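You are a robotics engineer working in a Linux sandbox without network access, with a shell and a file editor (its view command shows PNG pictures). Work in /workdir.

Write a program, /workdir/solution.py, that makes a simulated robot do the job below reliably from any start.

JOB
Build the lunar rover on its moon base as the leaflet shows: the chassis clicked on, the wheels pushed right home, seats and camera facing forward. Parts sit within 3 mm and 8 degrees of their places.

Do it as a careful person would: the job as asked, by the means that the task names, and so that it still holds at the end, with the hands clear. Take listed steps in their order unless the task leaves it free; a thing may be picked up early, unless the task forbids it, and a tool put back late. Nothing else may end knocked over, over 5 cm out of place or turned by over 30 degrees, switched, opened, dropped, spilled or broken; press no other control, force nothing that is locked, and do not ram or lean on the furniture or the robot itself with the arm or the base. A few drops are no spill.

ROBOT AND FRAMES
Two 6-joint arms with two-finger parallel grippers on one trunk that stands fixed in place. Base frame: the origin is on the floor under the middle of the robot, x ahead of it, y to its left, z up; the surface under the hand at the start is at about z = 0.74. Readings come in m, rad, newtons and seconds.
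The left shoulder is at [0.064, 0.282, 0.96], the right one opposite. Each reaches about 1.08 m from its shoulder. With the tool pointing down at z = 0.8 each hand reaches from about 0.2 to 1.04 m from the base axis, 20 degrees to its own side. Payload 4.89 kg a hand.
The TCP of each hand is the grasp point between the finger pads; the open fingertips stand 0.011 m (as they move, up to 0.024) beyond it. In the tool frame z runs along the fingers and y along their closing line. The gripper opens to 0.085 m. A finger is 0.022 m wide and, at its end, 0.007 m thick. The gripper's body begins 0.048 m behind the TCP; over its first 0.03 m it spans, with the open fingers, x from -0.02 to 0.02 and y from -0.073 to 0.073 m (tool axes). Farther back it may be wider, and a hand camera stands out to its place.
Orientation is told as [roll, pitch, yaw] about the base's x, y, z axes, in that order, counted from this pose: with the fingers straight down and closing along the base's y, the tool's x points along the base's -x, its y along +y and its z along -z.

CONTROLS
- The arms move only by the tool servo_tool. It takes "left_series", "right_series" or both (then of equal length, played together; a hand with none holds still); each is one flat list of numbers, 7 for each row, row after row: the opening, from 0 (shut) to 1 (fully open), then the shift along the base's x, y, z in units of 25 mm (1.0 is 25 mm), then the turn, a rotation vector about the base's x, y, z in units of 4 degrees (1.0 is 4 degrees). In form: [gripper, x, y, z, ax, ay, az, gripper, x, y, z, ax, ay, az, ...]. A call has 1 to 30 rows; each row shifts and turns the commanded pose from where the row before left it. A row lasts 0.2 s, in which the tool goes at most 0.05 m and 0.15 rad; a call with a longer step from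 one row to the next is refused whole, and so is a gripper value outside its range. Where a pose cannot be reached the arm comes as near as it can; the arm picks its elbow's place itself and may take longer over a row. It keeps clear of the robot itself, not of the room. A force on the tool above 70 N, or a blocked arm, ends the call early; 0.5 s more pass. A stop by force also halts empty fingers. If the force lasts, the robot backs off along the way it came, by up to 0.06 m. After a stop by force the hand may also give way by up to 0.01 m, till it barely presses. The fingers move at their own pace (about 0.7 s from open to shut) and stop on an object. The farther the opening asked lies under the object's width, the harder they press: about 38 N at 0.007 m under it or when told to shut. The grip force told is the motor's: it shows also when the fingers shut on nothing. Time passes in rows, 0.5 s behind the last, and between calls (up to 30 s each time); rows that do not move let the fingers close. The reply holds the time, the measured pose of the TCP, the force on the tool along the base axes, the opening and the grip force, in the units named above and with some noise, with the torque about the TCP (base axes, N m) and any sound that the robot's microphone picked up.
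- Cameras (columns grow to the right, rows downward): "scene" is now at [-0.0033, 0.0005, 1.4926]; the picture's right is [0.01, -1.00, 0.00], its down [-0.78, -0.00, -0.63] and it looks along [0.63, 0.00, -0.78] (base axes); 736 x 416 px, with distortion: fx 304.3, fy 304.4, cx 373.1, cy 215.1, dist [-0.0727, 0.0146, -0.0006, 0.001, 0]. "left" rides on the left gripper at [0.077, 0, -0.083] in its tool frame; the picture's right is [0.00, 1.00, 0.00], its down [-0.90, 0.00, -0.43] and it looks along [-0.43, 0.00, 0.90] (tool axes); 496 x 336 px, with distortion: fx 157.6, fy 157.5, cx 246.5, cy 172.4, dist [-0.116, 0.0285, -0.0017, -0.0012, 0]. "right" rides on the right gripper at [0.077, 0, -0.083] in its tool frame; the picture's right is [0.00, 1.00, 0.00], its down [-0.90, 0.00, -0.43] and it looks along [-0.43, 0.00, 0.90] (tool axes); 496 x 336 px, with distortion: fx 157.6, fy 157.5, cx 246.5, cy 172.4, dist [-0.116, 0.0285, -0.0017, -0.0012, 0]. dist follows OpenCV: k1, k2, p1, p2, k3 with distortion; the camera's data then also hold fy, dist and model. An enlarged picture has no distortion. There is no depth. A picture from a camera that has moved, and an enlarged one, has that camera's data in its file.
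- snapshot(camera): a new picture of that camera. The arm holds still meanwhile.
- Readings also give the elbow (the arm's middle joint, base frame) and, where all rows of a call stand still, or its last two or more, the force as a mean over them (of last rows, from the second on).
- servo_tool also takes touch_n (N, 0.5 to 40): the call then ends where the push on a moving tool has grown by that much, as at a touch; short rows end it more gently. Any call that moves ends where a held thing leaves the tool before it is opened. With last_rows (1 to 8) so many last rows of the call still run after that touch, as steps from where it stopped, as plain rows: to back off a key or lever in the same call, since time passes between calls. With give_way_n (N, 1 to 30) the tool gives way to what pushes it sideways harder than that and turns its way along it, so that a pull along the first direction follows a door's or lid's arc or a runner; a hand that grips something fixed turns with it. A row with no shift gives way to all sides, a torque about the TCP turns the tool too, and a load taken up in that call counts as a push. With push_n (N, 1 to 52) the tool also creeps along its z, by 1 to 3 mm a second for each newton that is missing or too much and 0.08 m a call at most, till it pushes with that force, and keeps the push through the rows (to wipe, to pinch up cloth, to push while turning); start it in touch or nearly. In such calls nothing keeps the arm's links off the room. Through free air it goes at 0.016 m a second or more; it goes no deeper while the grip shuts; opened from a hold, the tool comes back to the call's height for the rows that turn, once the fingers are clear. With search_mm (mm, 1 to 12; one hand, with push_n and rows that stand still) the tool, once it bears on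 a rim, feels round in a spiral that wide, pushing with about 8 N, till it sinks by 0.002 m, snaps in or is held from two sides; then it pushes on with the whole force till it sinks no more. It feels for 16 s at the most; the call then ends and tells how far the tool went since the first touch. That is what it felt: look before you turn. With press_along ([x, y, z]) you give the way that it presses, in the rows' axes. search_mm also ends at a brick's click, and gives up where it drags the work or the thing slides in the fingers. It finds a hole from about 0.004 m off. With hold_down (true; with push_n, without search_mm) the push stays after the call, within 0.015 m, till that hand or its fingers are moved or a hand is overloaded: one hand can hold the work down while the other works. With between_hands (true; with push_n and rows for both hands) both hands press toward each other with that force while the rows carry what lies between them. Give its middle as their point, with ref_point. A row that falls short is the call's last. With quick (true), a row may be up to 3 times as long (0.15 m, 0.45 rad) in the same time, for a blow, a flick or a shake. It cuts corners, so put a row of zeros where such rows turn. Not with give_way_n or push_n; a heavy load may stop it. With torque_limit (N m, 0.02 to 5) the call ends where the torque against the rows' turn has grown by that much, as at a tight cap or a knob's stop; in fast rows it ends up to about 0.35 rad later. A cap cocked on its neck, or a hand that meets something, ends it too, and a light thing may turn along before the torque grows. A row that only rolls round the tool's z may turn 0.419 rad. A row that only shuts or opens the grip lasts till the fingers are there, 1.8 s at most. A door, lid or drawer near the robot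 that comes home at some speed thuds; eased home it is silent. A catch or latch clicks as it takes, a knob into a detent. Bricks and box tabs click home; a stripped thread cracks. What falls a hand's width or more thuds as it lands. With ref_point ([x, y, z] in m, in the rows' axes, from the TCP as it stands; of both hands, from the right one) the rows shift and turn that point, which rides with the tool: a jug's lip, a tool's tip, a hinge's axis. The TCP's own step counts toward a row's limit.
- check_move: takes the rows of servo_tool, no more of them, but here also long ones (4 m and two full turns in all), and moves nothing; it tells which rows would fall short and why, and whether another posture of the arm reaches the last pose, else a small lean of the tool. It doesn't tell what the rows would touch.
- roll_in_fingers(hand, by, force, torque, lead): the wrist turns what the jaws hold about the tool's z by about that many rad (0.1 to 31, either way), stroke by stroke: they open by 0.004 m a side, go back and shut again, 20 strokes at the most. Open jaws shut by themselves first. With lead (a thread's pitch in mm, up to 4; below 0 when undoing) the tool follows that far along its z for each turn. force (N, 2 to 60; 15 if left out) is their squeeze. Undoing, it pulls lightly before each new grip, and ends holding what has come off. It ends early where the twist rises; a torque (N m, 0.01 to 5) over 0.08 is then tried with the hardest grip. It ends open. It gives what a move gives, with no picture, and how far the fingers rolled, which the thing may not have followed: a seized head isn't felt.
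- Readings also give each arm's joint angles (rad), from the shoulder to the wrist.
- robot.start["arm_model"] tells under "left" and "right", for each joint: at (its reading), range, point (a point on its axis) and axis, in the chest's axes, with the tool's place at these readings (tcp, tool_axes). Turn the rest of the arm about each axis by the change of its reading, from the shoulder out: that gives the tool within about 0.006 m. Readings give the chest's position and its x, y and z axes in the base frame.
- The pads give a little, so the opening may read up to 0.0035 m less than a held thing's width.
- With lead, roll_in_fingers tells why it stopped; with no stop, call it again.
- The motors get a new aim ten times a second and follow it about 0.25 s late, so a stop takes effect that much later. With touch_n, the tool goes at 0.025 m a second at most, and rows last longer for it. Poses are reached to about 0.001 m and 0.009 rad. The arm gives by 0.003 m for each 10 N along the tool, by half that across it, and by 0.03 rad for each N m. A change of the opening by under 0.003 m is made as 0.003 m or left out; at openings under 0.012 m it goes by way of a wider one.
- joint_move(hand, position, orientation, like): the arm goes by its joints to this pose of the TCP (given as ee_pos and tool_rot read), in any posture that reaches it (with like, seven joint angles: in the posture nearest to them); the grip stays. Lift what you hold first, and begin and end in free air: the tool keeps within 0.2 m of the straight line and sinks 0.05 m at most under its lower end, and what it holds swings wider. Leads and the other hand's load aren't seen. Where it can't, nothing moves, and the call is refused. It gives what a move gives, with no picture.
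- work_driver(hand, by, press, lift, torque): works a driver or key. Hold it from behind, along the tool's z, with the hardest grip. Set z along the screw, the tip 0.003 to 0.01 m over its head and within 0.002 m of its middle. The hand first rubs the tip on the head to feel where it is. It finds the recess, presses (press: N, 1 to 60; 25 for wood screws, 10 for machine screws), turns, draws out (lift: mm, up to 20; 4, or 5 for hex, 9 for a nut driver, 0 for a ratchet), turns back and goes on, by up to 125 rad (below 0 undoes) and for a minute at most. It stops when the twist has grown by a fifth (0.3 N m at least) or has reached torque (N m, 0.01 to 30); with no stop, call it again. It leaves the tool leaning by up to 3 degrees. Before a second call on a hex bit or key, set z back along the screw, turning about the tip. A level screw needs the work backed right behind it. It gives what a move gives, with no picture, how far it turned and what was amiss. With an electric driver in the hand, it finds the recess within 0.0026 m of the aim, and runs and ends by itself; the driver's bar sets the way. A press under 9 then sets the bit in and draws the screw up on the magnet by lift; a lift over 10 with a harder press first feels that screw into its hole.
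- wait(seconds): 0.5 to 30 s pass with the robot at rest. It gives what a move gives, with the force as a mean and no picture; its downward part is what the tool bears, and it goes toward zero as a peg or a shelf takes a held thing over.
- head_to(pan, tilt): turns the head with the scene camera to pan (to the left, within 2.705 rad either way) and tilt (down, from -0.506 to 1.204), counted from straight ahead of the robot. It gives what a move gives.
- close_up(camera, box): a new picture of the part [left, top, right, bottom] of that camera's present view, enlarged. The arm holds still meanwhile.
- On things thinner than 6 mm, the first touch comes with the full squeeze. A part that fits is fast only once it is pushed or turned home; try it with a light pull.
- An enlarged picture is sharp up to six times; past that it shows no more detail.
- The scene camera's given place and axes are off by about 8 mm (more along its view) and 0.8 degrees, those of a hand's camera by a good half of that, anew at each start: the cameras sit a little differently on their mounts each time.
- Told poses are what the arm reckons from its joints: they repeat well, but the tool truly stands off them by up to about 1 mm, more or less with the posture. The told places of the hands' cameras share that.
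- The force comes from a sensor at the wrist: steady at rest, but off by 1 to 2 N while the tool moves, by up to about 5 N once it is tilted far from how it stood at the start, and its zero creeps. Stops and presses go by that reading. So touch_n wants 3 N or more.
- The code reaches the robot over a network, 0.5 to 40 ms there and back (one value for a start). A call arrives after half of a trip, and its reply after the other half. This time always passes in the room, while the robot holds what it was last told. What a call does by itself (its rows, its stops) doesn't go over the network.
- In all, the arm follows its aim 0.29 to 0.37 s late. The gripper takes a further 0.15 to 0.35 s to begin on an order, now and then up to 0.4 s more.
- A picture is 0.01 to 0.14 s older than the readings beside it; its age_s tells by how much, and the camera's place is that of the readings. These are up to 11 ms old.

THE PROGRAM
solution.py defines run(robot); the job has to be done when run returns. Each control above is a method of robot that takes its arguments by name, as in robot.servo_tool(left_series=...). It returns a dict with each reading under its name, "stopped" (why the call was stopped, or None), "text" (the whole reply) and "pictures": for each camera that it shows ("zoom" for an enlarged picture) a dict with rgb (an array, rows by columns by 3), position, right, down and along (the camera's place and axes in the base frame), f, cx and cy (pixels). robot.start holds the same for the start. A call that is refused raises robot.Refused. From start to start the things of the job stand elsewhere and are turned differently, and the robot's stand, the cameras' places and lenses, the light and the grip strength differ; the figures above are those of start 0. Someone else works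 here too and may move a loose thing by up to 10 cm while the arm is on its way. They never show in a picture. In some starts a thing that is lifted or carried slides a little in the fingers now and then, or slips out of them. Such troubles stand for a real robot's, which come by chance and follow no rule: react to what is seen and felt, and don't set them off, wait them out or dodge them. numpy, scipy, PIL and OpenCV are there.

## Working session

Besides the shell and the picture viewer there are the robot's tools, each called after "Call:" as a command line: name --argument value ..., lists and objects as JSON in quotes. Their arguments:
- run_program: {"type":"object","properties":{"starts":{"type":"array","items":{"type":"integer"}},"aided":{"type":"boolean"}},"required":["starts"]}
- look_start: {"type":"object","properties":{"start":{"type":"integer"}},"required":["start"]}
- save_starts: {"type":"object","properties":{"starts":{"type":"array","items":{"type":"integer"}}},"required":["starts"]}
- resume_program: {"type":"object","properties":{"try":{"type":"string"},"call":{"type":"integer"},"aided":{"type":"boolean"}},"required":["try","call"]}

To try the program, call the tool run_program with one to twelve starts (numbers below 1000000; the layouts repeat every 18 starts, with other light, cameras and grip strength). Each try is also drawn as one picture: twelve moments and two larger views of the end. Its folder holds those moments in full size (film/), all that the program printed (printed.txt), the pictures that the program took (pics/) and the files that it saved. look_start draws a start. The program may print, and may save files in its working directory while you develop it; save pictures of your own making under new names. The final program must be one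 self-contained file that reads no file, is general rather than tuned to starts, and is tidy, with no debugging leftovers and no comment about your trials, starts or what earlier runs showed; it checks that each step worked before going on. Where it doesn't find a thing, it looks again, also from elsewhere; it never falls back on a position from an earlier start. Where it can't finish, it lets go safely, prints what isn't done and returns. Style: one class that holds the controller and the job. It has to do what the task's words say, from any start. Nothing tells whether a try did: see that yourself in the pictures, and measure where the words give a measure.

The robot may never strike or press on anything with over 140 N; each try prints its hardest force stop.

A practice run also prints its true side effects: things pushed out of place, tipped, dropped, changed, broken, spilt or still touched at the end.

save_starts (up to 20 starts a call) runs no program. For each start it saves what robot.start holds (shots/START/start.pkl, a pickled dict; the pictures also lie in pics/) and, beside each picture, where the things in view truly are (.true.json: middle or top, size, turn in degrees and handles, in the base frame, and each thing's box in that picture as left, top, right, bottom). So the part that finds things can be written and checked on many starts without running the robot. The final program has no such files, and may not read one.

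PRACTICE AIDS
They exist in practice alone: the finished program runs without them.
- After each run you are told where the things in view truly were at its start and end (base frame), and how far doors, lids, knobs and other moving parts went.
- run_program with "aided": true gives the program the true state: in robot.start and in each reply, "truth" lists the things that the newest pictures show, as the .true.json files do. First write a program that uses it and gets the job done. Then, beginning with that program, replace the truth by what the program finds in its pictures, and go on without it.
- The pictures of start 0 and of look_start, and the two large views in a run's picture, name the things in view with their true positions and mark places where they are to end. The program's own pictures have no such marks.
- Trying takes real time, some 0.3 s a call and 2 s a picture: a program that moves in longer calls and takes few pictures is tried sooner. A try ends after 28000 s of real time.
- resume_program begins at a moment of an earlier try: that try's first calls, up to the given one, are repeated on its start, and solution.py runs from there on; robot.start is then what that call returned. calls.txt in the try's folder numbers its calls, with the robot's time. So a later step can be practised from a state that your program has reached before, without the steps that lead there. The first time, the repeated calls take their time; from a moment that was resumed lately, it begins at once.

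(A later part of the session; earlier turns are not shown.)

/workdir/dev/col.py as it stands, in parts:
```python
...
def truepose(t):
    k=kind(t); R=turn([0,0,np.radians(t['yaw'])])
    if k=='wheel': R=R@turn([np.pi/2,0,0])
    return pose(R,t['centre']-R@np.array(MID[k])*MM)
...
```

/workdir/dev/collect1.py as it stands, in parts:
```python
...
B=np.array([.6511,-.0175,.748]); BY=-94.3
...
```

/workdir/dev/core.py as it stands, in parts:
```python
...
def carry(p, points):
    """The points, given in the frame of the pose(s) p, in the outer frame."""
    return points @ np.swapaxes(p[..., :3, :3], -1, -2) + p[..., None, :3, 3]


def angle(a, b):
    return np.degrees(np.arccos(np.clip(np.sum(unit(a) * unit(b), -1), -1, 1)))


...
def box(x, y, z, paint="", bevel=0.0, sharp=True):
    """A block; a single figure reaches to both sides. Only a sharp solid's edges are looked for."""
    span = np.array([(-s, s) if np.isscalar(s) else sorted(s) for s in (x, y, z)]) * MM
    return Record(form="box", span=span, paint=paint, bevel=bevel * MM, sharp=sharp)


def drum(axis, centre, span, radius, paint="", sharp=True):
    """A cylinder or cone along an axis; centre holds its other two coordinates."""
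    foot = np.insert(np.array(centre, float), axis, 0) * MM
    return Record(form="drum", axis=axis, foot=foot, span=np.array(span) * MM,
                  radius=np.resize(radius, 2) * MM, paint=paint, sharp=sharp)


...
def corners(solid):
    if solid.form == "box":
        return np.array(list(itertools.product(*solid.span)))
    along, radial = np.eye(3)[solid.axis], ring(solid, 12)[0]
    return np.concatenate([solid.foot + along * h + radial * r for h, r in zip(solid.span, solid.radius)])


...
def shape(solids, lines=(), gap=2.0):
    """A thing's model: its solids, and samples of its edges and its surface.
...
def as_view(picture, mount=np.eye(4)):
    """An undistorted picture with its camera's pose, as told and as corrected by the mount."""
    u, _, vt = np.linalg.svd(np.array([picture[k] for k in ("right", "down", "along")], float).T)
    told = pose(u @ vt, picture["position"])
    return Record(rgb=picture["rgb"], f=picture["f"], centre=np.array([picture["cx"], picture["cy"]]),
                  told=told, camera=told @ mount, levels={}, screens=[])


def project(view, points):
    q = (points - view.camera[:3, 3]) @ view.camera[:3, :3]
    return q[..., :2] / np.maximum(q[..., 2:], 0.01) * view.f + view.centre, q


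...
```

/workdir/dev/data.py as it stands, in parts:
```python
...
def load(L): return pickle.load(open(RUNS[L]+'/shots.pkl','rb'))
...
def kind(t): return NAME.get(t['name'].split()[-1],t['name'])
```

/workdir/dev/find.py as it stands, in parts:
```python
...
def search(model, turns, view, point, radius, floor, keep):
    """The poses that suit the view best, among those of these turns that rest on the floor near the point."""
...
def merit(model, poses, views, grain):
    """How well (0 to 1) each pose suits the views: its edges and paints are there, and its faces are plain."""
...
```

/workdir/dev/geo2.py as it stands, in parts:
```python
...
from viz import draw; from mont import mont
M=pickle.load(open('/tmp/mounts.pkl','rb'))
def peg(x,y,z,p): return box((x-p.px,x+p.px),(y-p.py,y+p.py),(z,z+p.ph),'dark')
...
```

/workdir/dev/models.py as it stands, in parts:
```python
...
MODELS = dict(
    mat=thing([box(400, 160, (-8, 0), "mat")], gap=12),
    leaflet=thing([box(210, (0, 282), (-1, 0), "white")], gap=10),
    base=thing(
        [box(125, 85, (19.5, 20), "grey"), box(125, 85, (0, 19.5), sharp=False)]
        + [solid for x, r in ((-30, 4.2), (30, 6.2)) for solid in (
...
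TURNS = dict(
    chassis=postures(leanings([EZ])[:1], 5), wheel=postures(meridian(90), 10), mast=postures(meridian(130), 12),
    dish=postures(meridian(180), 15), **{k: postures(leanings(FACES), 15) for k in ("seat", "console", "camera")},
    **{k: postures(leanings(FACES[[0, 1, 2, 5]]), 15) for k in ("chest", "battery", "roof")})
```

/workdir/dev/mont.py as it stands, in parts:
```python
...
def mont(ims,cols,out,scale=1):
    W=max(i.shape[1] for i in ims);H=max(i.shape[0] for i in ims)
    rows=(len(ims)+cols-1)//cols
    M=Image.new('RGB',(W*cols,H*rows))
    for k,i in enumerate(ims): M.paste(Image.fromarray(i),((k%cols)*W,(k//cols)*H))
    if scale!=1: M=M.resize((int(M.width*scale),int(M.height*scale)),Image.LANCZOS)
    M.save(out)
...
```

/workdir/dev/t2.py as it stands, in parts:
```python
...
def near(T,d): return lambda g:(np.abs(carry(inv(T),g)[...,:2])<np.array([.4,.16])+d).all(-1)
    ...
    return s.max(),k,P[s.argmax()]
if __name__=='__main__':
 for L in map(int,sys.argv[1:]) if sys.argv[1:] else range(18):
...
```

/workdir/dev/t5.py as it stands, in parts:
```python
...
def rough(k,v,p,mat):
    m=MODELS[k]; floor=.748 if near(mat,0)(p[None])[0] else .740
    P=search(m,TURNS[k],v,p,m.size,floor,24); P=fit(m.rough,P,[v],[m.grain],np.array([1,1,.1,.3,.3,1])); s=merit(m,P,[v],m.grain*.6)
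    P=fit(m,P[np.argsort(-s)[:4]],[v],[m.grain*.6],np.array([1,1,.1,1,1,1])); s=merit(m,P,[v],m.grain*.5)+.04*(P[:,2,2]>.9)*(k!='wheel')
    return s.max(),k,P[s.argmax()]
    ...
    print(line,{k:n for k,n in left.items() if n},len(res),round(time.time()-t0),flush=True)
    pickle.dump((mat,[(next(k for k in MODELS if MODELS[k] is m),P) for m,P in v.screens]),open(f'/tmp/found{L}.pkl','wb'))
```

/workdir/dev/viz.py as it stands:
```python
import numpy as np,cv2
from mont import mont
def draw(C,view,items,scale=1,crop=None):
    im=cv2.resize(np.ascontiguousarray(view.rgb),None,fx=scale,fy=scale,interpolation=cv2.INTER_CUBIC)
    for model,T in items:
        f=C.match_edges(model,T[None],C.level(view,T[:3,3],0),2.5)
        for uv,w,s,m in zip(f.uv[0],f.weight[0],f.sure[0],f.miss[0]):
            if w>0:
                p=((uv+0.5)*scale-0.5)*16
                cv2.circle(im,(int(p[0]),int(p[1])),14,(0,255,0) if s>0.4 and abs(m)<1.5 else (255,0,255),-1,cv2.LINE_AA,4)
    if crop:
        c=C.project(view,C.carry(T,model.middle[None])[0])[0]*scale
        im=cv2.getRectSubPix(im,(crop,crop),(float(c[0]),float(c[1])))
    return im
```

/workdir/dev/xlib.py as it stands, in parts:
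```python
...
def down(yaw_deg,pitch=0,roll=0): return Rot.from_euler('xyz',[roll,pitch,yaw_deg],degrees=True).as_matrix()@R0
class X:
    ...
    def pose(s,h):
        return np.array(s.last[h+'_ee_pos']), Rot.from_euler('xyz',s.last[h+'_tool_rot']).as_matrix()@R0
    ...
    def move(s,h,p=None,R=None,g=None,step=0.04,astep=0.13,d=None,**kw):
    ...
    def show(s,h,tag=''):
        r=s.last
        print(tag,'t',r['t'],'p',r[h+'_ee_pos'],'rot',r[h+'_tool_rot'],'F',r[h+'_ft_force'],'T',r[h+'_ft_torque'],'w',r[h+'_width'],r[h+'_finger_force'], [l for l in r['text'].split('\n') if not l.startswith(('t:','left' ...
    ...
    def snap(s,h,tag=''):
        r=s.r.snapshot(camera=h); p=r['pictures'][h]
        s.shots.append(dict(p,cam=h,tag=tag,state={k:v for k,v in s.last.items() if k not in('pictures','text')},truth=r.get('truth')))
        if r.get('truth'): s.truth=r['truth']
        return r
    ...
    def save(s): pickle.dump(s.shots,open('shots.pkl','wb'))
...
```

```bash
cd /workdir/dev && cat > t7.py <<'EOF'
from t2 import *
M=pickle.load(open('/tmp/mounts.pkl','rb'))
def floor(mat,p,margin=0): return np.where(near(mat,margin)(p.reshape(-1,3)),.748,.740).reshape(p.shape[:-1])
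def unrest(m,P,mat):
    p=carry(P,m.rough.points)
    sunk=(floor(mat,p,-.003)-p[...,2]).max(1); afloat=(p[...,2]-floor(mat,p,.003)).min(1)
    return np.clip(np.maximum(sunk,afloat)/MM-1.5,0,4)*.03
def apart(k,A,B):
    if k=='wheel': return 90-abs(90-angle(A[...,:3,2],B[:3,2]))
    z=angle(A[...,:3,2],B[:3,2])
    if k in('mast','dish'): return z
    x=angle(A[...,:3,0],B[:3,0])
    return np.maximum(z,np.minimum(x,180-x) if k in('chest','battery','roof') else x)
def locate(k,V,p,mat):
    m=MODELS[k]; fl=float(floor(mat,p,0))
    P=np.concatenate([search(m,TURNS[k],v,p,.02,fl-.002,40) for v in V])
    P=fit(m.rough,P,V,[1.6*m.grain,m.grain]); s=merit(m,P,V,m.grain*.7)
    def best(P,s,n):
        out=[]
        for i in np.argsort(-s):
            if all(apart(k,P[i],P[j])>10 or np.linalg.norm((P[i]-P[j])[:3,3])>.002 for j in out): out.append(i)
            if len(out)==n: break
        return P[out],s[out]
    P,s=best(P,s,10)
    P=fit(m,P,V,[m.grain*.7,.0005]); s=merit(m,P,V,.0005)-unrest(m,P,mat)
    P,s=best(P,s,10); other=s[apart(k,P,P[0])>30]
    return P[0],s[0],s[0]-other.max(initial=0)
if __name__=='__main__':
  out={}
  for L in map(int,sys.argv[1:]):
    sh=load(L); tr=sh[0]['truth']; mat,found=pickle.load(open(f'/tmp/found{L}.pkl','rb')); line=f'{L} '; t0=time.time()
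    for i,t in enumerate(tr):
        k=kind(t); S=[s for s in sh if s['tag'].endswith(f':{i}')]
        if not S or not any(u['name']==t['name'] and np.linalg.norm(np.subtract(u['centre'],t['centre']))<.003 for u in S[1]['truth']): continue
        V=[as_view(s,M[L,s['cam']]) for s in S[:2]]; m=MODELS[k]
        c=min([carry(P,m.middle[None])[0] for n,P in found if n==k],key=lambda c:np.linalg.norm(c-t['centre']))
        P,s,gap=locate(k,V,c,mat); out[L,i]=(k,P,s,gap)
        from col import MID
        d=(carry(P,np.array([MID[k]])*MM)[0]-t['centre'])*1e3; tilt=angle(P[:3,2],EZ)
        e=apart(k,P,truepose(t)) if t['tilt']<1 or k=='wheel' else abs(tilt-t['tilt'])
        if s<.7 or gap<.06 or e>2.5 or np.abs(d).max()>1.5: line+=f"| {k} {s:.2f} g{gap:.2f} d{np.round(d,1)} e{e:.0f} T{t['tilt']} "
    print(line,round(time.time()-t0),flush=True)
    pickle.dump({k:v for k,v in out.items() if k[0]==L},open(f'/tmp/loc{L}.pkl','wb'))
EOF
export OMP_NUM_THREADS=1 OPENBLAS_NUM_THREADS=1; (python t7.py 0 1 2 3 4 5 6 7 8 > /tmp/o1 & python t7.py 9 10 11 12 13 14 15 16 17 > /tmp/o2; wait); cat /tmp/o1 /tmp/o2
```

```text
0 | wheel 0.64 g0.30 d[0.1 1.1 0.1] e0 T90 | wheel 0.64 g0.31 d[ 0.1  0.9 -0.1] e0 T90 | wheel 0.58 g0.21 d[0.3 1.  0.2] e1 T90 | wheel 0.58 g0.22 d[0.2 1.  0.2] e1 T90 | seat 0.58 g0.22 d[-0.1  0.9  1.6] e1 T0 | seat 0.64 g0.30 d[0.2 0.9 1.5] e0 T0 | console 0.69 g0.11 d[0.4 0.7 1. ] e0 T0 | chest 0.69 g0.08 d[0.5 0.3 0.8] e0 T15 | mast 0.50 g0.29 d[0.1 0.5 0.4] e0 T0  14
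1 | wheel 0.62 g0.25 d[ 0.3 -0.   0.3] e1 T90 | wheel 0.63 g0.24 d[ 0.4 -0.1  0. ] e0 T90 | wheel 0.64 g0.37 d[ 0.  -0.2  0.5] e0 T90 | wheel 0.64 g0.28 d[ 0.4 -0.2  0.7] e1 T90 | seat 0.70 g0.28 d[0.1 0.1 0.7] e1 T0 | seat 0.64 g0.23 d[0.1 0.1 0.8] e1 T0 | mast 0.61 g0.46 d[ 0.7 -0.5 -0.1] e0 T0  13
2 | wheel 0.69 g0.32 d[-0.  -0.3  0.9] e1 T90 | wheel 0.68 g0.33 d[-0.   0.4  0.5] e1 T90 | seat 0.68 g0.30 d[-0.4 -1.1  1.1] e0 T0 | seat 0.65 g0.33 d[-0.2 -0.8  0.7] e1 T0 | console 0.67 g0.12 d[ 0.4 -0.8  0.2] e1 T0 | mast 0.61 g0.49 d[ 0.4 -0.8 -0.1] e0 T0  13
3 | wheel 0.69 g0.29 d[0.6 0.4 1. ] e0 T90 | wheel 0.70 g0.30 d[ 0.3 -0.5  0.7] e1 T90 | seat 0.67 g0.42 d[0.1 0.  1.6] e0 T90 | seat 0.62 g0.11 d[0.6 0.4 1.5] e0 T90 | console 0.62 g0.10 d[ 0.2 -0.1  1.1] e0 T20 | mast 0.62 g0.41 d[ 0.3 -0.9  1. ] e0 T0  12
4 | wheel 0.68 g0.36 d[0.1 0.6 0.8] e0 T90 | wheel 0.66 g0.33 d[0.3 0.6 0.4] e0 T90 | wheel 0.66 g0.27 d[0.3 0.8 0.5] e0 T90 | wheel 0.65 g0.32 d[0.3 0.7 0.6] e1 T90 | seat 0.66 g0.30 d[-0.7 -1.   0.8] e0 T0 | seat 0.67 g0.34 d[-0.5 -1.2  0.6] e0 T0 | console 0.81 g0.06 d[-1.  -1.   0.3] e1 T0 | mast 0.58 g0.44 d[0.3 0.4 1.4] e0 T0  12
5 | wheel 0.62 g0.31 d[0.9 0.4 0.9] e0 T90 | wheel 0.55 g0.20 d[0.6 0.9 1.1] e1 T90 | wheel 0.62 g0.26 d[0.7 0.4 0.4] e0 T90 | wheel 0.65 g0.30 d[0.6 0.6 0.7] e0 T90 | seat 0.62 g0.33 d[-0.7  0.4  0.8] e1 T0 | seat 0.69 g0.29 d[-0.6 -0.1  0.4] e1 T0 | mast 0.56 g0.35 d[0.3 0.4 0.6] e0 T0  12
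6 | wheel 0.65 g0.30 d[0.6 0.5 0.3] e0 T90 | wheel 0.67 g0.32 d[0.4 0.7 0.6] e1 T90 | wheel 0.63 g0.32 d[0.8 0.6 0.6] e0 T90 | wheel 0.65 g0.31 d[0.9 0.7 0.6] e1 T90 | seat 0.59 g0.17 d[ 0.  -0.1  1.1] e1 T0 | seat 0.60 g0.35 d[-0.1  0.1  0.8] e0 T0 | mast 0.61 g0.44 d[0.3 0.6 0.8] e0 T0 | chassis 0.68 g0.19 d[-0.  -0.4  0.4] e1 T0  12
7 | wheel 0.64 g0.35 d[ 0.4 -0.1  1. ] e0 T90 | wheel 0.65 g0.33 d[ 0.1 -0.2  1. ] e0 T90 | wheel 0.63 g0.30 d[ 0.2 -0.1  1. ] e1 T90 | wheel 0.68 g0.31 d[ 0.3 -0.2  0.9] e0 T90 | seat 0.64 g0.24 d[-1.1  0.1  0.9] e1 T0 | seat 0.60 g0.26 d[-0.8  0.   1.1] e1 T0 | console 0.58 g0.06 d[-0.7 -0.4  0.6] e4 T73 | chest 0.59 g0.05 d[-0.9  0.2  0.9] e1 T0 | mast 0.63 g0.41 d[0.5 0.7 1.5] e0 T0  10
8 | wheel 0.69 g0.36 d[ 0.5 -0.4  0.7] e0 T90 | wheel 0.69 g0.37 d[ 0.4 -0.3  0.6] e0 T90 | wheel 0.70 g0.37 d[ 0.5 -0.1  0.7] e0 T90 | wheel 0.70 g0.38 d[ 0.6 -0.1  0.7] e0 T90 | seat 0.68 g0.33 d[0.1 0.4 2.1] e0 T0 | seat 0.68 g0.24 d[0.3 0.3 1.6] e1 T0 | camera 0.83 g0.18 d[0.3 0.7 1.6] e0 T0 | battery 0.78 g0.06 d[0.7 0.9 1.3] e1 T17 | mast 0.57 g0.37 d[0.9 0.4 0.3] e0 T0 | dish 0.70 g0.13 d[0.4 0.5 0.8] e0 T46  12
9 | wheel 0.69 g0.31 d[-1.   0.2 -0.1] e1 T90 | wheel 0.69 g0.32 d[-1.2  0.4  0.2] e0 T90 | wheel 0.67 g0.30 d[-0.7  0.8  0.4] e1 T90 | seat 0.65 g0.24 d[-0.8  0.3  0.3] e1 T0 | seat 0.60 g0.23 d[-1.2  0.5  1.3] e1 T0 | chest 0.66 g0.10 d[0.  0.4 0.3] e1 T0 | camera 0.67 g0.14 d[-1.1  0.3  0.9] e0 T0 | chassis 0.67 g0.16 d[-0.6  0.1  0.4] e0 T0  13
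10 | wheel 0.65 g0.28 d[-0.8 -0.5  0.9] e1 T90 | wheel 0.62 g0.25 d[-0.8 -0.5  0.9] e1 T90 | wheel 0.68 g0.33 d[-0.6 -0.5  0.9] e0 T90 | wheel 0.69 g0.33 d[-0.6 -0.6  0.9] e1 T90 | console 0.80 g0.09 d[-0.3  0.2  1.6] e1 T0 | camera 0.76 g0.19 d[0.1 0.4 1.7] e0 T0 | mast 0.62 g0.43 d[-0.4 -0.7  0.4] e0 T0  12
11 | wheel 0.61 g0.23 d[0.2 1.4 0.9] e2 T90 | wheel 0.66 g0.35 d[-0.1  1.3  0.5] e1 T90 | wheel 0.62 g0.37 d[0.2 1.3 1. ] e2 T90 | wheel 0.60 g0.25 d[0.3 1.4 0.8] e1 T90 | seat 0.63 g0.29 d[ 0.  -0.4  0.7] e1 T0 | seat 0.64 g0.31 d[-0.2 -0.4  0.8] e0 T0 | console 0.63 g0.16 d[ 0. -1. -0.] e1 T90 | mast 0.65 g0.41 d[-0.1  1.3  0.8] e0 T0  13
12 | wheel 0.70 g0.35 d[0.2 1.1 0.9] e0 T90 | wheel 0.67 g0.33 d[0.3 1.2 0.5] e0 T90 | wheel 0.69 g0.29 d[0.5 1.1 0.4] e0 T90 | wheel 0.68 g0.29 d[0.1 0.9 0.8] e1 T90 | seat 0.64 g0.43 d[0.9 0.8 1.1] e0 T0 | mast 0.56 g0.45 d[0.6 0.8 0.5] e0 T0  12
13 | wheel 0.69 g0.29 d[-0.9  0.2  0.5] e0 T90 | wheel 0.69 g0.32 d[-0.8  0.5  0.9] e0 T90 | wheel 0.68 g0.30 d[-0.7  0.4  0.5] e0 T90 | seat 0.68 g0.34 d[0.3 1.  1.7] e1 T0 | seat 0.70 g0.32 d[0.5 0.8 1.2] e0 T0 | console 0.65 g0.09 d[0.8 0.5 0.9] e1 T0 | camera 0.69 g0.17 d[0.1 1.1 0.9] e1 T0 | mast 0.62 g0.37 d[-0.7  0.3  0.4] e0 T0  12
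14 | wheel 0.64 g0.33 d[-0.1  0.3  1.2] e0 T90 | wheel 0.61 g0.33 d[-0.1  0.4  1.2] e1 T90 | wheel 0.64 g0.31 d[-0.1  0.4  1.6] e0 T90 | wheel 0.64 g0.31 d[0.  0.4 1.2] e1 T90 | seat 0.65 g0.29 d[ 0.9 -0.9  1.4] e0 T25 | seat 0.68 g0.27 d[ 0.7 -0.3  1.8] e0 T0 | camera 0.71 g0.17 d[ 0.1 -1.2  1.6] e0 T0 | roof 0.76 g0.30 d[ 0.4 -0.5  1.5] e1 T17 | mast 0.61 g0.49 d[ 0.1 -0.1  1.3] e0 T0  13
15 | wheel 0.69 g0.31 d[0.4 0.4 0.6] e0 T90 | wheel 0.70 g0.32 d[0.7 0.2 0.1] e0 T90 | wheel 0.70 g0.32 d[0.5 0.4 0.4] e0 T90 | seat 0.60 g0.14 d[ 0.2 -0.1  2.4] e2 T0 | seat 0.58 g0.16 d[ 0.4 -0.2  1.9] e1 T0 | console 0.63 g0.12 d[ 0.7 -0.4  1. ] e1 T0 | chest 0.75 g0.11 d[ 0.1 -0.2  1.8] e1 T0 | mast 0.60 g0.42 d[ 0.8 -0.  -0.1] e0 T0  12
16 | wheel 0.68 g0.29 d[-0.5  0.5  0.3] e0 T90 | seat 0.61 g0.29 d[-0.4 -0.5  1.5] e1 T0 | seat 0.64 g0.28 d[ 0.5 -0.3  1.3] e0 T0 | console 0.70 g0.00 d[ 0.3 -0.   0.7] e2 T90 | battery 0.71 g0.03 d[ 0.2 -0.7  1.1] e0 T13 | mast 0.57 g0.40 d[-0.2  1.1  0.8] e0 T0  10
17 | wheel 0.69 g0.31 d[0.2 0.4 0.6] e1 T90 | wheel 0.70 g0.34 d[0.  0.5 0.8] e1 T90 | seat 0.60 g0.27 d[0.2 0.1 0.9] e0 T0 | mast 0.64 g0.38 d[-0.1  0.4  0.5] e0 T0  12
```

```bash
cd /workdir && sed -n '1,/^P0=/p' dev/xlib.py | head -n -1 > solution.py && cat >> solution.py <<'EOF'
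def run(robot):
    x=X(robot)
    x.move('left',[.45,.45,1.1],down(0))
    robot.head_to(pan=0,tilt=0.35)
    x.move('right',[.62,-.05,1.05],down(90),g=.4); x.move('right')
    p=x.snap('scene','full')['pictures']['scene']
    def cu():
        P=x.pose('right')[0]+[0,0,.12]; q=np.array([p[k] for k in('right','down','along')])@(P-p['position']); u=p['cx']+p['f']*q[0]/q[2]; v=p['cy']+p['f']*q[1]/q[2]
        x.cu('scene',[u-140,v-80,u+140,v+80],'g')
    x.move('right',[.62,-.05,1.25],down(90),g=.4); x.move('right'); cu()
    x.move('right',[.62,-.05,1.25],down(0),g=.4); x.move('right'); cu()
    x.move('right',g=0); x.move('right'); cu()
    r=robot.check_move(right_series=[0,0,0,-10,0,0,0, 0,30,0,0,0,0,0]); print({k:v for k,v in r.items() if k!='pictures'})
    r=robot.check_move(right_series=[0,0,0,-10,0,0,0]); print({k:v for k,v in r.items() if k!='pictures'})
    r=robot.check_move(right_series=[0,0,0,0,0,0,30,0,0,0,0,0,0,30]); print(r['text'])
    print(robot.start['arm_model']['right'])
    for h,sg in(('left',1),('right',-1)): x.move(h,[.35,sg*.55,1.15],down(0)); x.show(h)
    robot.head_to(pan=0,tilt=0.92); x.snap('scene','parked')
    x.save()
EOF
```

```text
(no output)
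```

Call:
run_program --starts '[0]'

```text
start 0: the program ran to its end; ended at 24 s after 21 calls; force stops 0; side effects: none; picture: runs/016_start0/film.png
truly, at the start (base frame, m): moon base middle [0.651, -0.018, 0.772], turned -95.0 degrees; rover wheel middle [0.497, -0.198, 0.772], turned -90.0 degrees; rover wheel middle [0.557, -0.198, 0.772], turned -90.0 degrees; rover wheel middle [0.497, -0.298, 0.772], turned -90.0 degrees; rover wheel middle [0.557, -0.298, 0.772], turned -90.0 degrees; rover seat middle [0.558, 0.384, 0.767], turned 127.0 degrees; rover seat middle [0.497, 0.35, 0.767], turned -95.0 degrees; control console middle [0.57, 0.315, 0.763], turned -88.0 degrees; sample chest middle [0.635, 0.414, 0.755], turned -170.0 degrees; rover camera middle [0.561, 0.223, 0.767], turned -78.0 degrees; battery block middle [0.488, -0.002, 0.763], turned -49.0 degrees; solar roof middle [0.767, -0.307, 0.755], turned -28.0 degrees; aerial mast middle [0.453, -0.314, 0.784], turned 7.0 degrees; aerial dish middle [0.579, -0.418, 0.755], turned -30.0 degrees; rover chassis middle [0.672, 0.27, 0.76], turned -87.0 degrees; rover leaflet middle [0.915, 0.114, 0.873], turned -92.0 degrees
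truly, at the end (base frame, m): moon base middle [0.651, -0.018, 0.772], turned -95.0 degrees; rover wheel middle [0.497, -0.198, 0.772], turned -90.0 degrees; rover wheel middle [0.557, -0.198, 0.772], turned -90.0 degrees; rover wheel middle [0.497, -0.298, 0.772], turned -90.0 degrees; rover wheel middle [0.557, -0.298, 0.772], turned -90.0 degrees; rover seat middle [0.558, 0.384, 0.767], turned 127.0 degrees; rover seat middle [0.497, 0.35, 0.767], turned -95.0 degrees; control console middle [0.57, 0.315, 0.763], turned -88.0 degrees; sample chest middle [0.635, 0.414, 0.755], turned -170.0 degrees; rover camera middle [0.561, 0.223, 0.767], turned -78.0 degrees; battery block middle [0.488, -0.002, 0.763], turned -49.0 degrees; solar roof middle [0.767, -0.307, 0.755], turned -28.0 degrees; aerial mast middle [0.453, -0.314, 0.784], turned 7.0 degrees; aerial dish middle [0.579, -0.418, 0.755], turned -30.0 degrees; rover chassis middle [0.672, 0.27, 0.76], turned -87.0 degrees
{'stopped': None, 'text': 'right hand would fall short: row 2 (row 2: joint 3 at its end (1 is at the shoulder); short by 0.512 m and 0.0 rad; no clear posture reaches the last pose from here)', 'right hand would fall short': 'row 2 (row 2: joint 3 at its end (1 is at the shoulder); short by 0.512 m and 0.0 rad; no clear posture reaches the last pose from here)'}
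{'stopped': None, 'text': 'every row is in reach', 'every row is in reach': ''}
right hand would fall short: row 2 (row 2: joint 6 at its end (1 is at the shoulder); short by 0.001 m and 0.733 rad; another posture of the arm reaches the last pose)
{'at': [-0.07854, 0.33458, 0.0, 1.55439, 1.88949, 1.57149, -0.07906], 'range': [[-2.96706, 2.96706], [-1.65806, 1.95477], [0.0, 0.0], [0.03491, 2.86234], [-1.15192, 4.76475], [-2.96706, 2.96706], [-3.05433, 3.05433]], 'point': [[0.06, -0.42, 0.0], [0.0708, -0.2824, 0.0], [0.0708, -0.2824, 0.0], [0.1997, -0.424, 0.4014], [0.5709, -0.4532, 0.2788], [0.5808, -0.3266, 0.2788], [0.6805, -0.3345, 0.1788]], 'axis': [[0.0, 0.0, 1.0], [0.0784, 0.9969, 0.0], [0.0, 0.0, 0.0], [0.0784, 0.9969, 0.0], [-0.0784, -0.9969, 0.0], [-0.9969, 0.0784, -0.0004], [0.0003, -0.0008, -1.0]], 'slides': [False, False, False, False, False, False, False], 'tcp': [0.6806, -0.3346, 0.0368], 'tool_axes': [[-1.0, -0.0005, -0.0003], [-0.0005, 1.0, -0.0008], [0.0003, -0.0008, -1.0]]}
 t 18.5 p [0.3499, 0.5504, 1.1501] rot [-0.002, -0.004, 0.002] F [0.1, 0.1, -0.2] T [0.01, 0.01, 0.0] w 0.0853 0.0 []
 t 22.5 p [0.3498, -0.5505, 1.1499] rot [-0.003, -0.003, -0.004] F [0.2, 0.6, 0.0] T [-0.09, 0.02, 0.02] w 0.0 30.5 []
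```

```bash
cd /workdir/dev && cat > t8.py <<'EOF'
from core import *; import pickle; from mont import mont
sh=pickle.load(open('../runs/016_start0/shots.pkl','rb')); ims=[]
mount=pickle.load(open('/tmp/scene0.pkl','rb'))[0]
B=[box(11,(17,24.5),(-8,23)),box(11,(17,31),(-25,15)),box(20,52,(-78,-19)),box(40,44,(-150,-60)),box((40,97),20,(-105,-64)),box((-68,-35),25,(-135,-85)),drum(2,(0,0),(-300,-140),50)]
for s in sh[1:4]:
    v=as_view(s,mount); st=s['state']; T=pose(Rotation.from_euler('xyz',st['right_tool_rot']).as_matrix()@np.diag([-1,1,-1.]),st['right_ee_pos'])
    im=cv2.resize((255*(v.rgb/255.)**.6).astype(np.uint8),None,fx=1.5,fy=1.5,interpolation=cv2.INTER_CUBIC)
    for b in B:
        cv2.polylines(im,[cv2.convexHull((project(v,carry(T,corners(b)))[0]*1.5).astype(np.int32))],True,(255,0,0),1)
    ims.append(im[:,250:-250])
ims.append(sh[4]['rgb'])
mont(ims,2,'/tmp/m.png')
EOF
python t8.py
```

```text
(no output)
```

View /tmp/m.png

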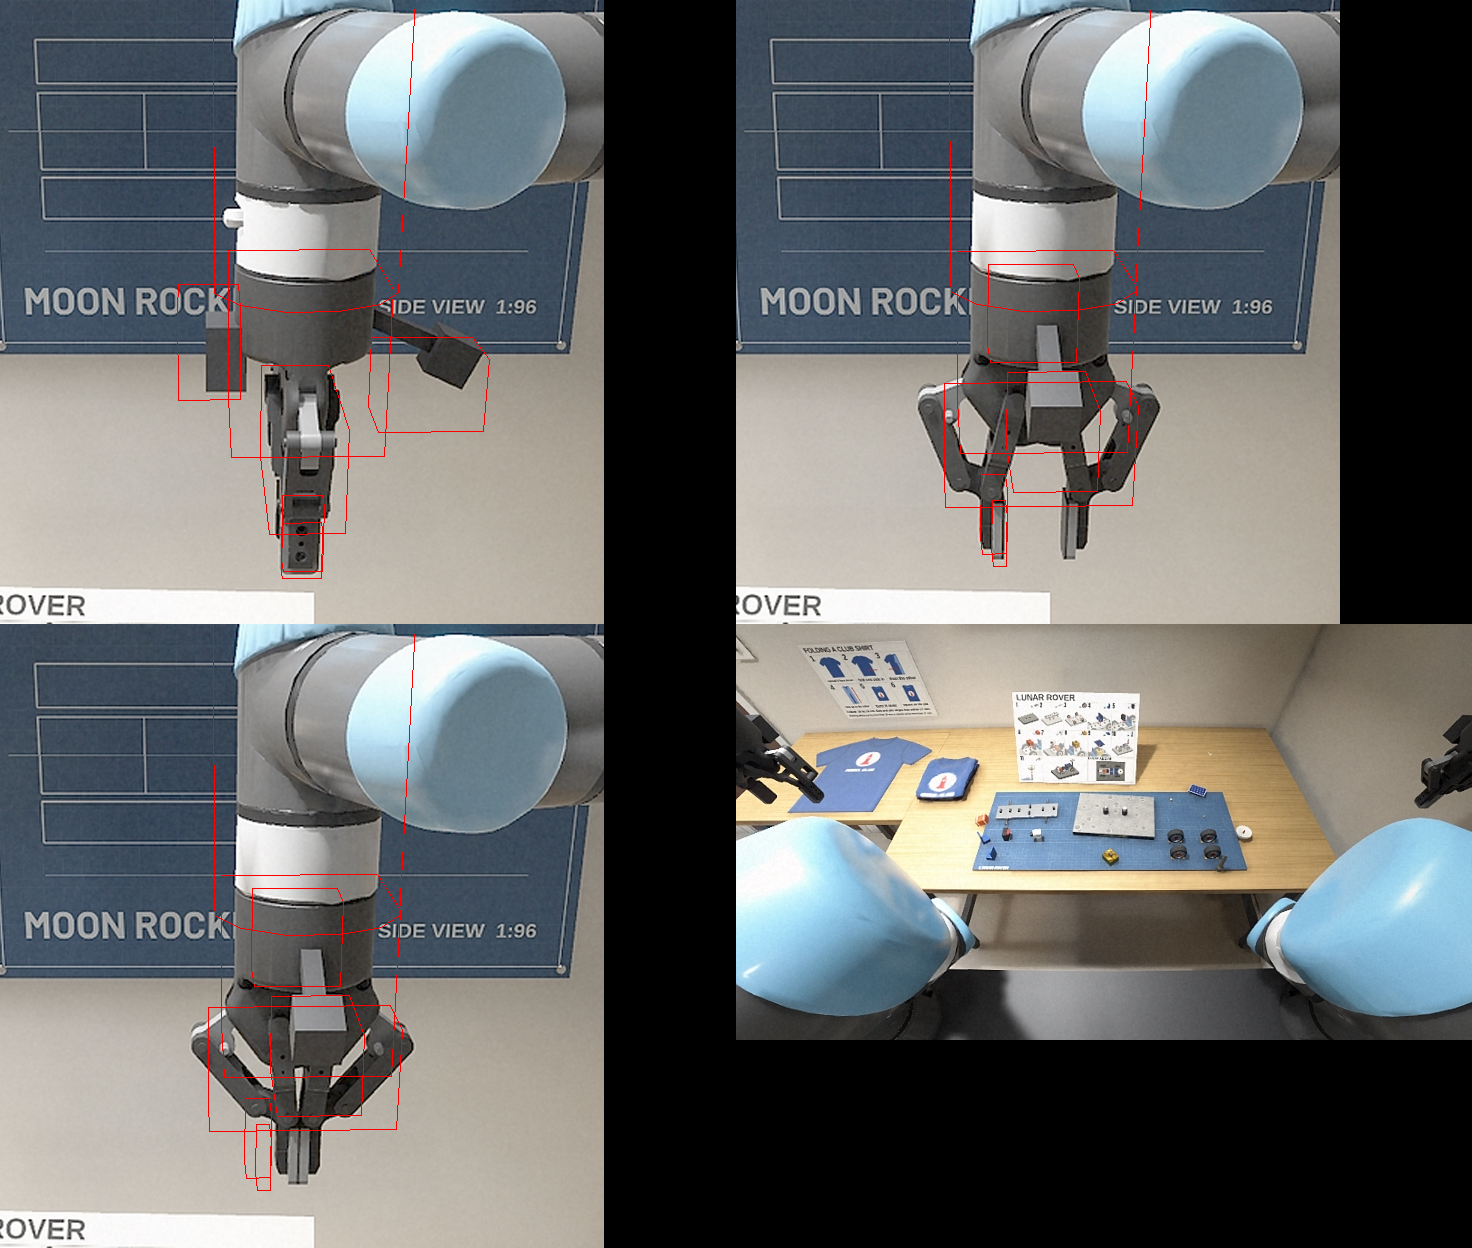

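```bash
cd /workdir/dev && cat > t9.py <<'EOF'
from t2 import *
ims=[]
for L in (0,4,12,17):
    pic,tr=pickle.load(open(f'/tmp/mosaic{L}.pkl','rb')); mount,mat,found=pickle.load(open(f'/tmp/scene{L}.pkl','rb')); v=as_view(pic,mount)
    im=(255*(v.rgb/255.)**.7).astype(np.uint8)
    for y,c in((-.7,(255,0,0)),(-.75,(0,255,0)),(-.8,(0,0,255))):
        for z in(0,.74):
            uv=project(v,np.array([[mat[0,3]-.2,mat[1,3]+y,z],[mat[0,3]+.5,mat[1,3]+y,z]]))[0].astype(int); cv2.line(im,tuple(uv[0]),tuple(uv[1]),c,2)
    ims.append(im[:,1700:])
mont(ims,4,'/tmp/m.png',.45)
EOF
python t9.py
```

```text
(no output)
```

View /tmp/m.png

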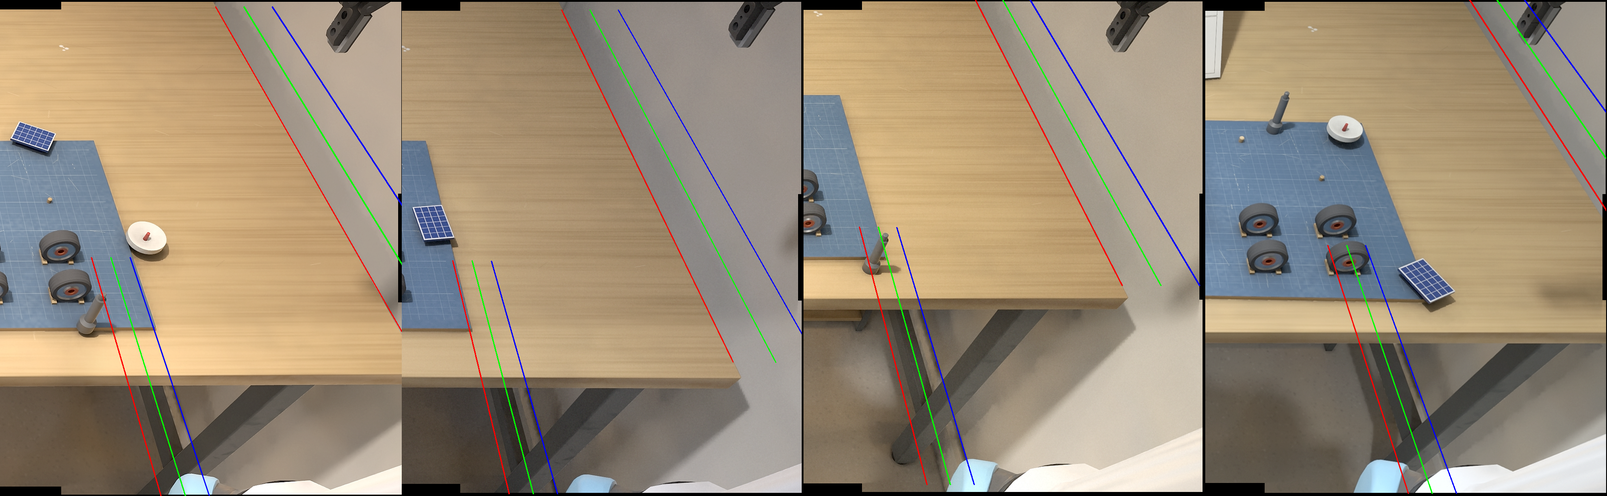

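```bash
cd /workdir
cat runs/0{04,05,06,07,08,09,10,11,12}_start0/printed.txt | grep -E "STOP|search|felt|heard" | cut -c1-260 | sed 's/[-0-9.]\+/#/g' | sort | uniq -c | sort -rn | head -20; grep -l search_mm runs/*/solution.py; python - <<'EOF'
import pickle
s=pickle.load(open('/workdir/shots/0/start.pkl','rb'))
print([k for k in s]); print({k:v for k,v in s['pictures']['left'].items() if k!='rgb'})
EOF
```

```text
      9 STOP stopped in row # (right hand): the force on the tool changed by as much as was asked; the commanded pose now lies on the row's line, as far along as the tool got
      6 STOP stopped in row # (left hand): the force on the tool changed by as much as was asked; the commanded pose now lies on the row's line, as far along as the tool got
      2 grip t # p [#, #, #] rot [#, #, #] F [#, #, #] T [#, #, #] w # # ["right joints allow a turn about the tool's z of: [#, #]", 'heard: crash']
      1 hold t # p [#, #, #] rot [#, #, #] F [#, #, #] T [#, #, #] w # # ['heard: pop']
      1 grip t # p [#, #, #] rot [#, #, #] F [#, #, #] T [#, #, #] w # # ["left joints allow a turn about the tool's z of: [#, #]", 'heard: crash']
      1    [# # #] [#   # #] ['heard: snap']
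['stopped', 'text', 't', 'left_ee_pos', 'left_tool_rot', 'left_ft_force', 'left_ft_torque', 'left_width', 'left_finger_force', 'left_joint angles', 'left_elbow', 'right_ee_pos', 'right_tool_rot', 'right_ft_force', 'right_ft_torque', 'right_width', 'right_finger_force', 'right_joint angles', 'right_elbow', 'chest position', 'chest axes', 'head pan, tilt', 'pictures', 'arm_model']
{'position': array([0.5292, 0.3037, 1.0941]), 'right': array([-3.e-03,  1.e+00, -6.e-04]), 'down': array([0.9028, 0.0029, 0.4299]), 'along': array([ 4.299e-01,  7.000e-04, -9.028e-01]), 'f': 157.6, 'cx': 246.5, 'cy': 172.4, 'fy': 157.5, 'dist': array([-0.116 ,  0.0285, -0.0017, -0.0012,  0.    ]), 'model': 'radial', 'age_s': 0.029}
```

```bash
cd /workdir && python - <<'EOF'
import pickle
s=pickle.load(open('/workdir/shots/0/start.pkl','rb'))
print(s['arm_model']['left'])
EOF
```

```text
{'at': [-0.03264, 0.16703, 0.0, 1.73206, 1.89997, 1.57045, -0.03176], 'range': [[-2.96706, 2.96706], [-1.65806, 1.95477], [0.0, 0.0], [0.03491, 2.86234], [-1.15192, 4.76475], [-2.96706, 2.96706], [-3.05433, 3.05433]], 'point': [[0.06, 0.42, 0.0], [0.0645, 0.2821, 0.0], [0.0645, 0.2821, 0.0], [0.1308, 0.4153, 0.4191], [0.5017, 0.4274, 0.2927], [0.5058, 0.3005, 0.2927], [0.6059, 0.3037, 0.1928]], 'axis': [[0.0, 0.0, -1.0], [-0.0326, 0.9995, 0.0], [0.0, 0.0, 0.0], [-0.0326, 0.9995, 0.0], [0.0326, -0.9995, 0.0], [0.9995, 0.0326, 0.0008], [-0.0008, 0.0004, 1.0]], 'slides': [False, False, False, False, False, False, False], 'tcp': [0.606, 0.3036, 0.0507], 'tool_axes': [[-1.0, -0.0008, -0.0008], [-0.0008, 1.0, -0.0004], [0.0008, -0.0004, -1.0]]}
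```

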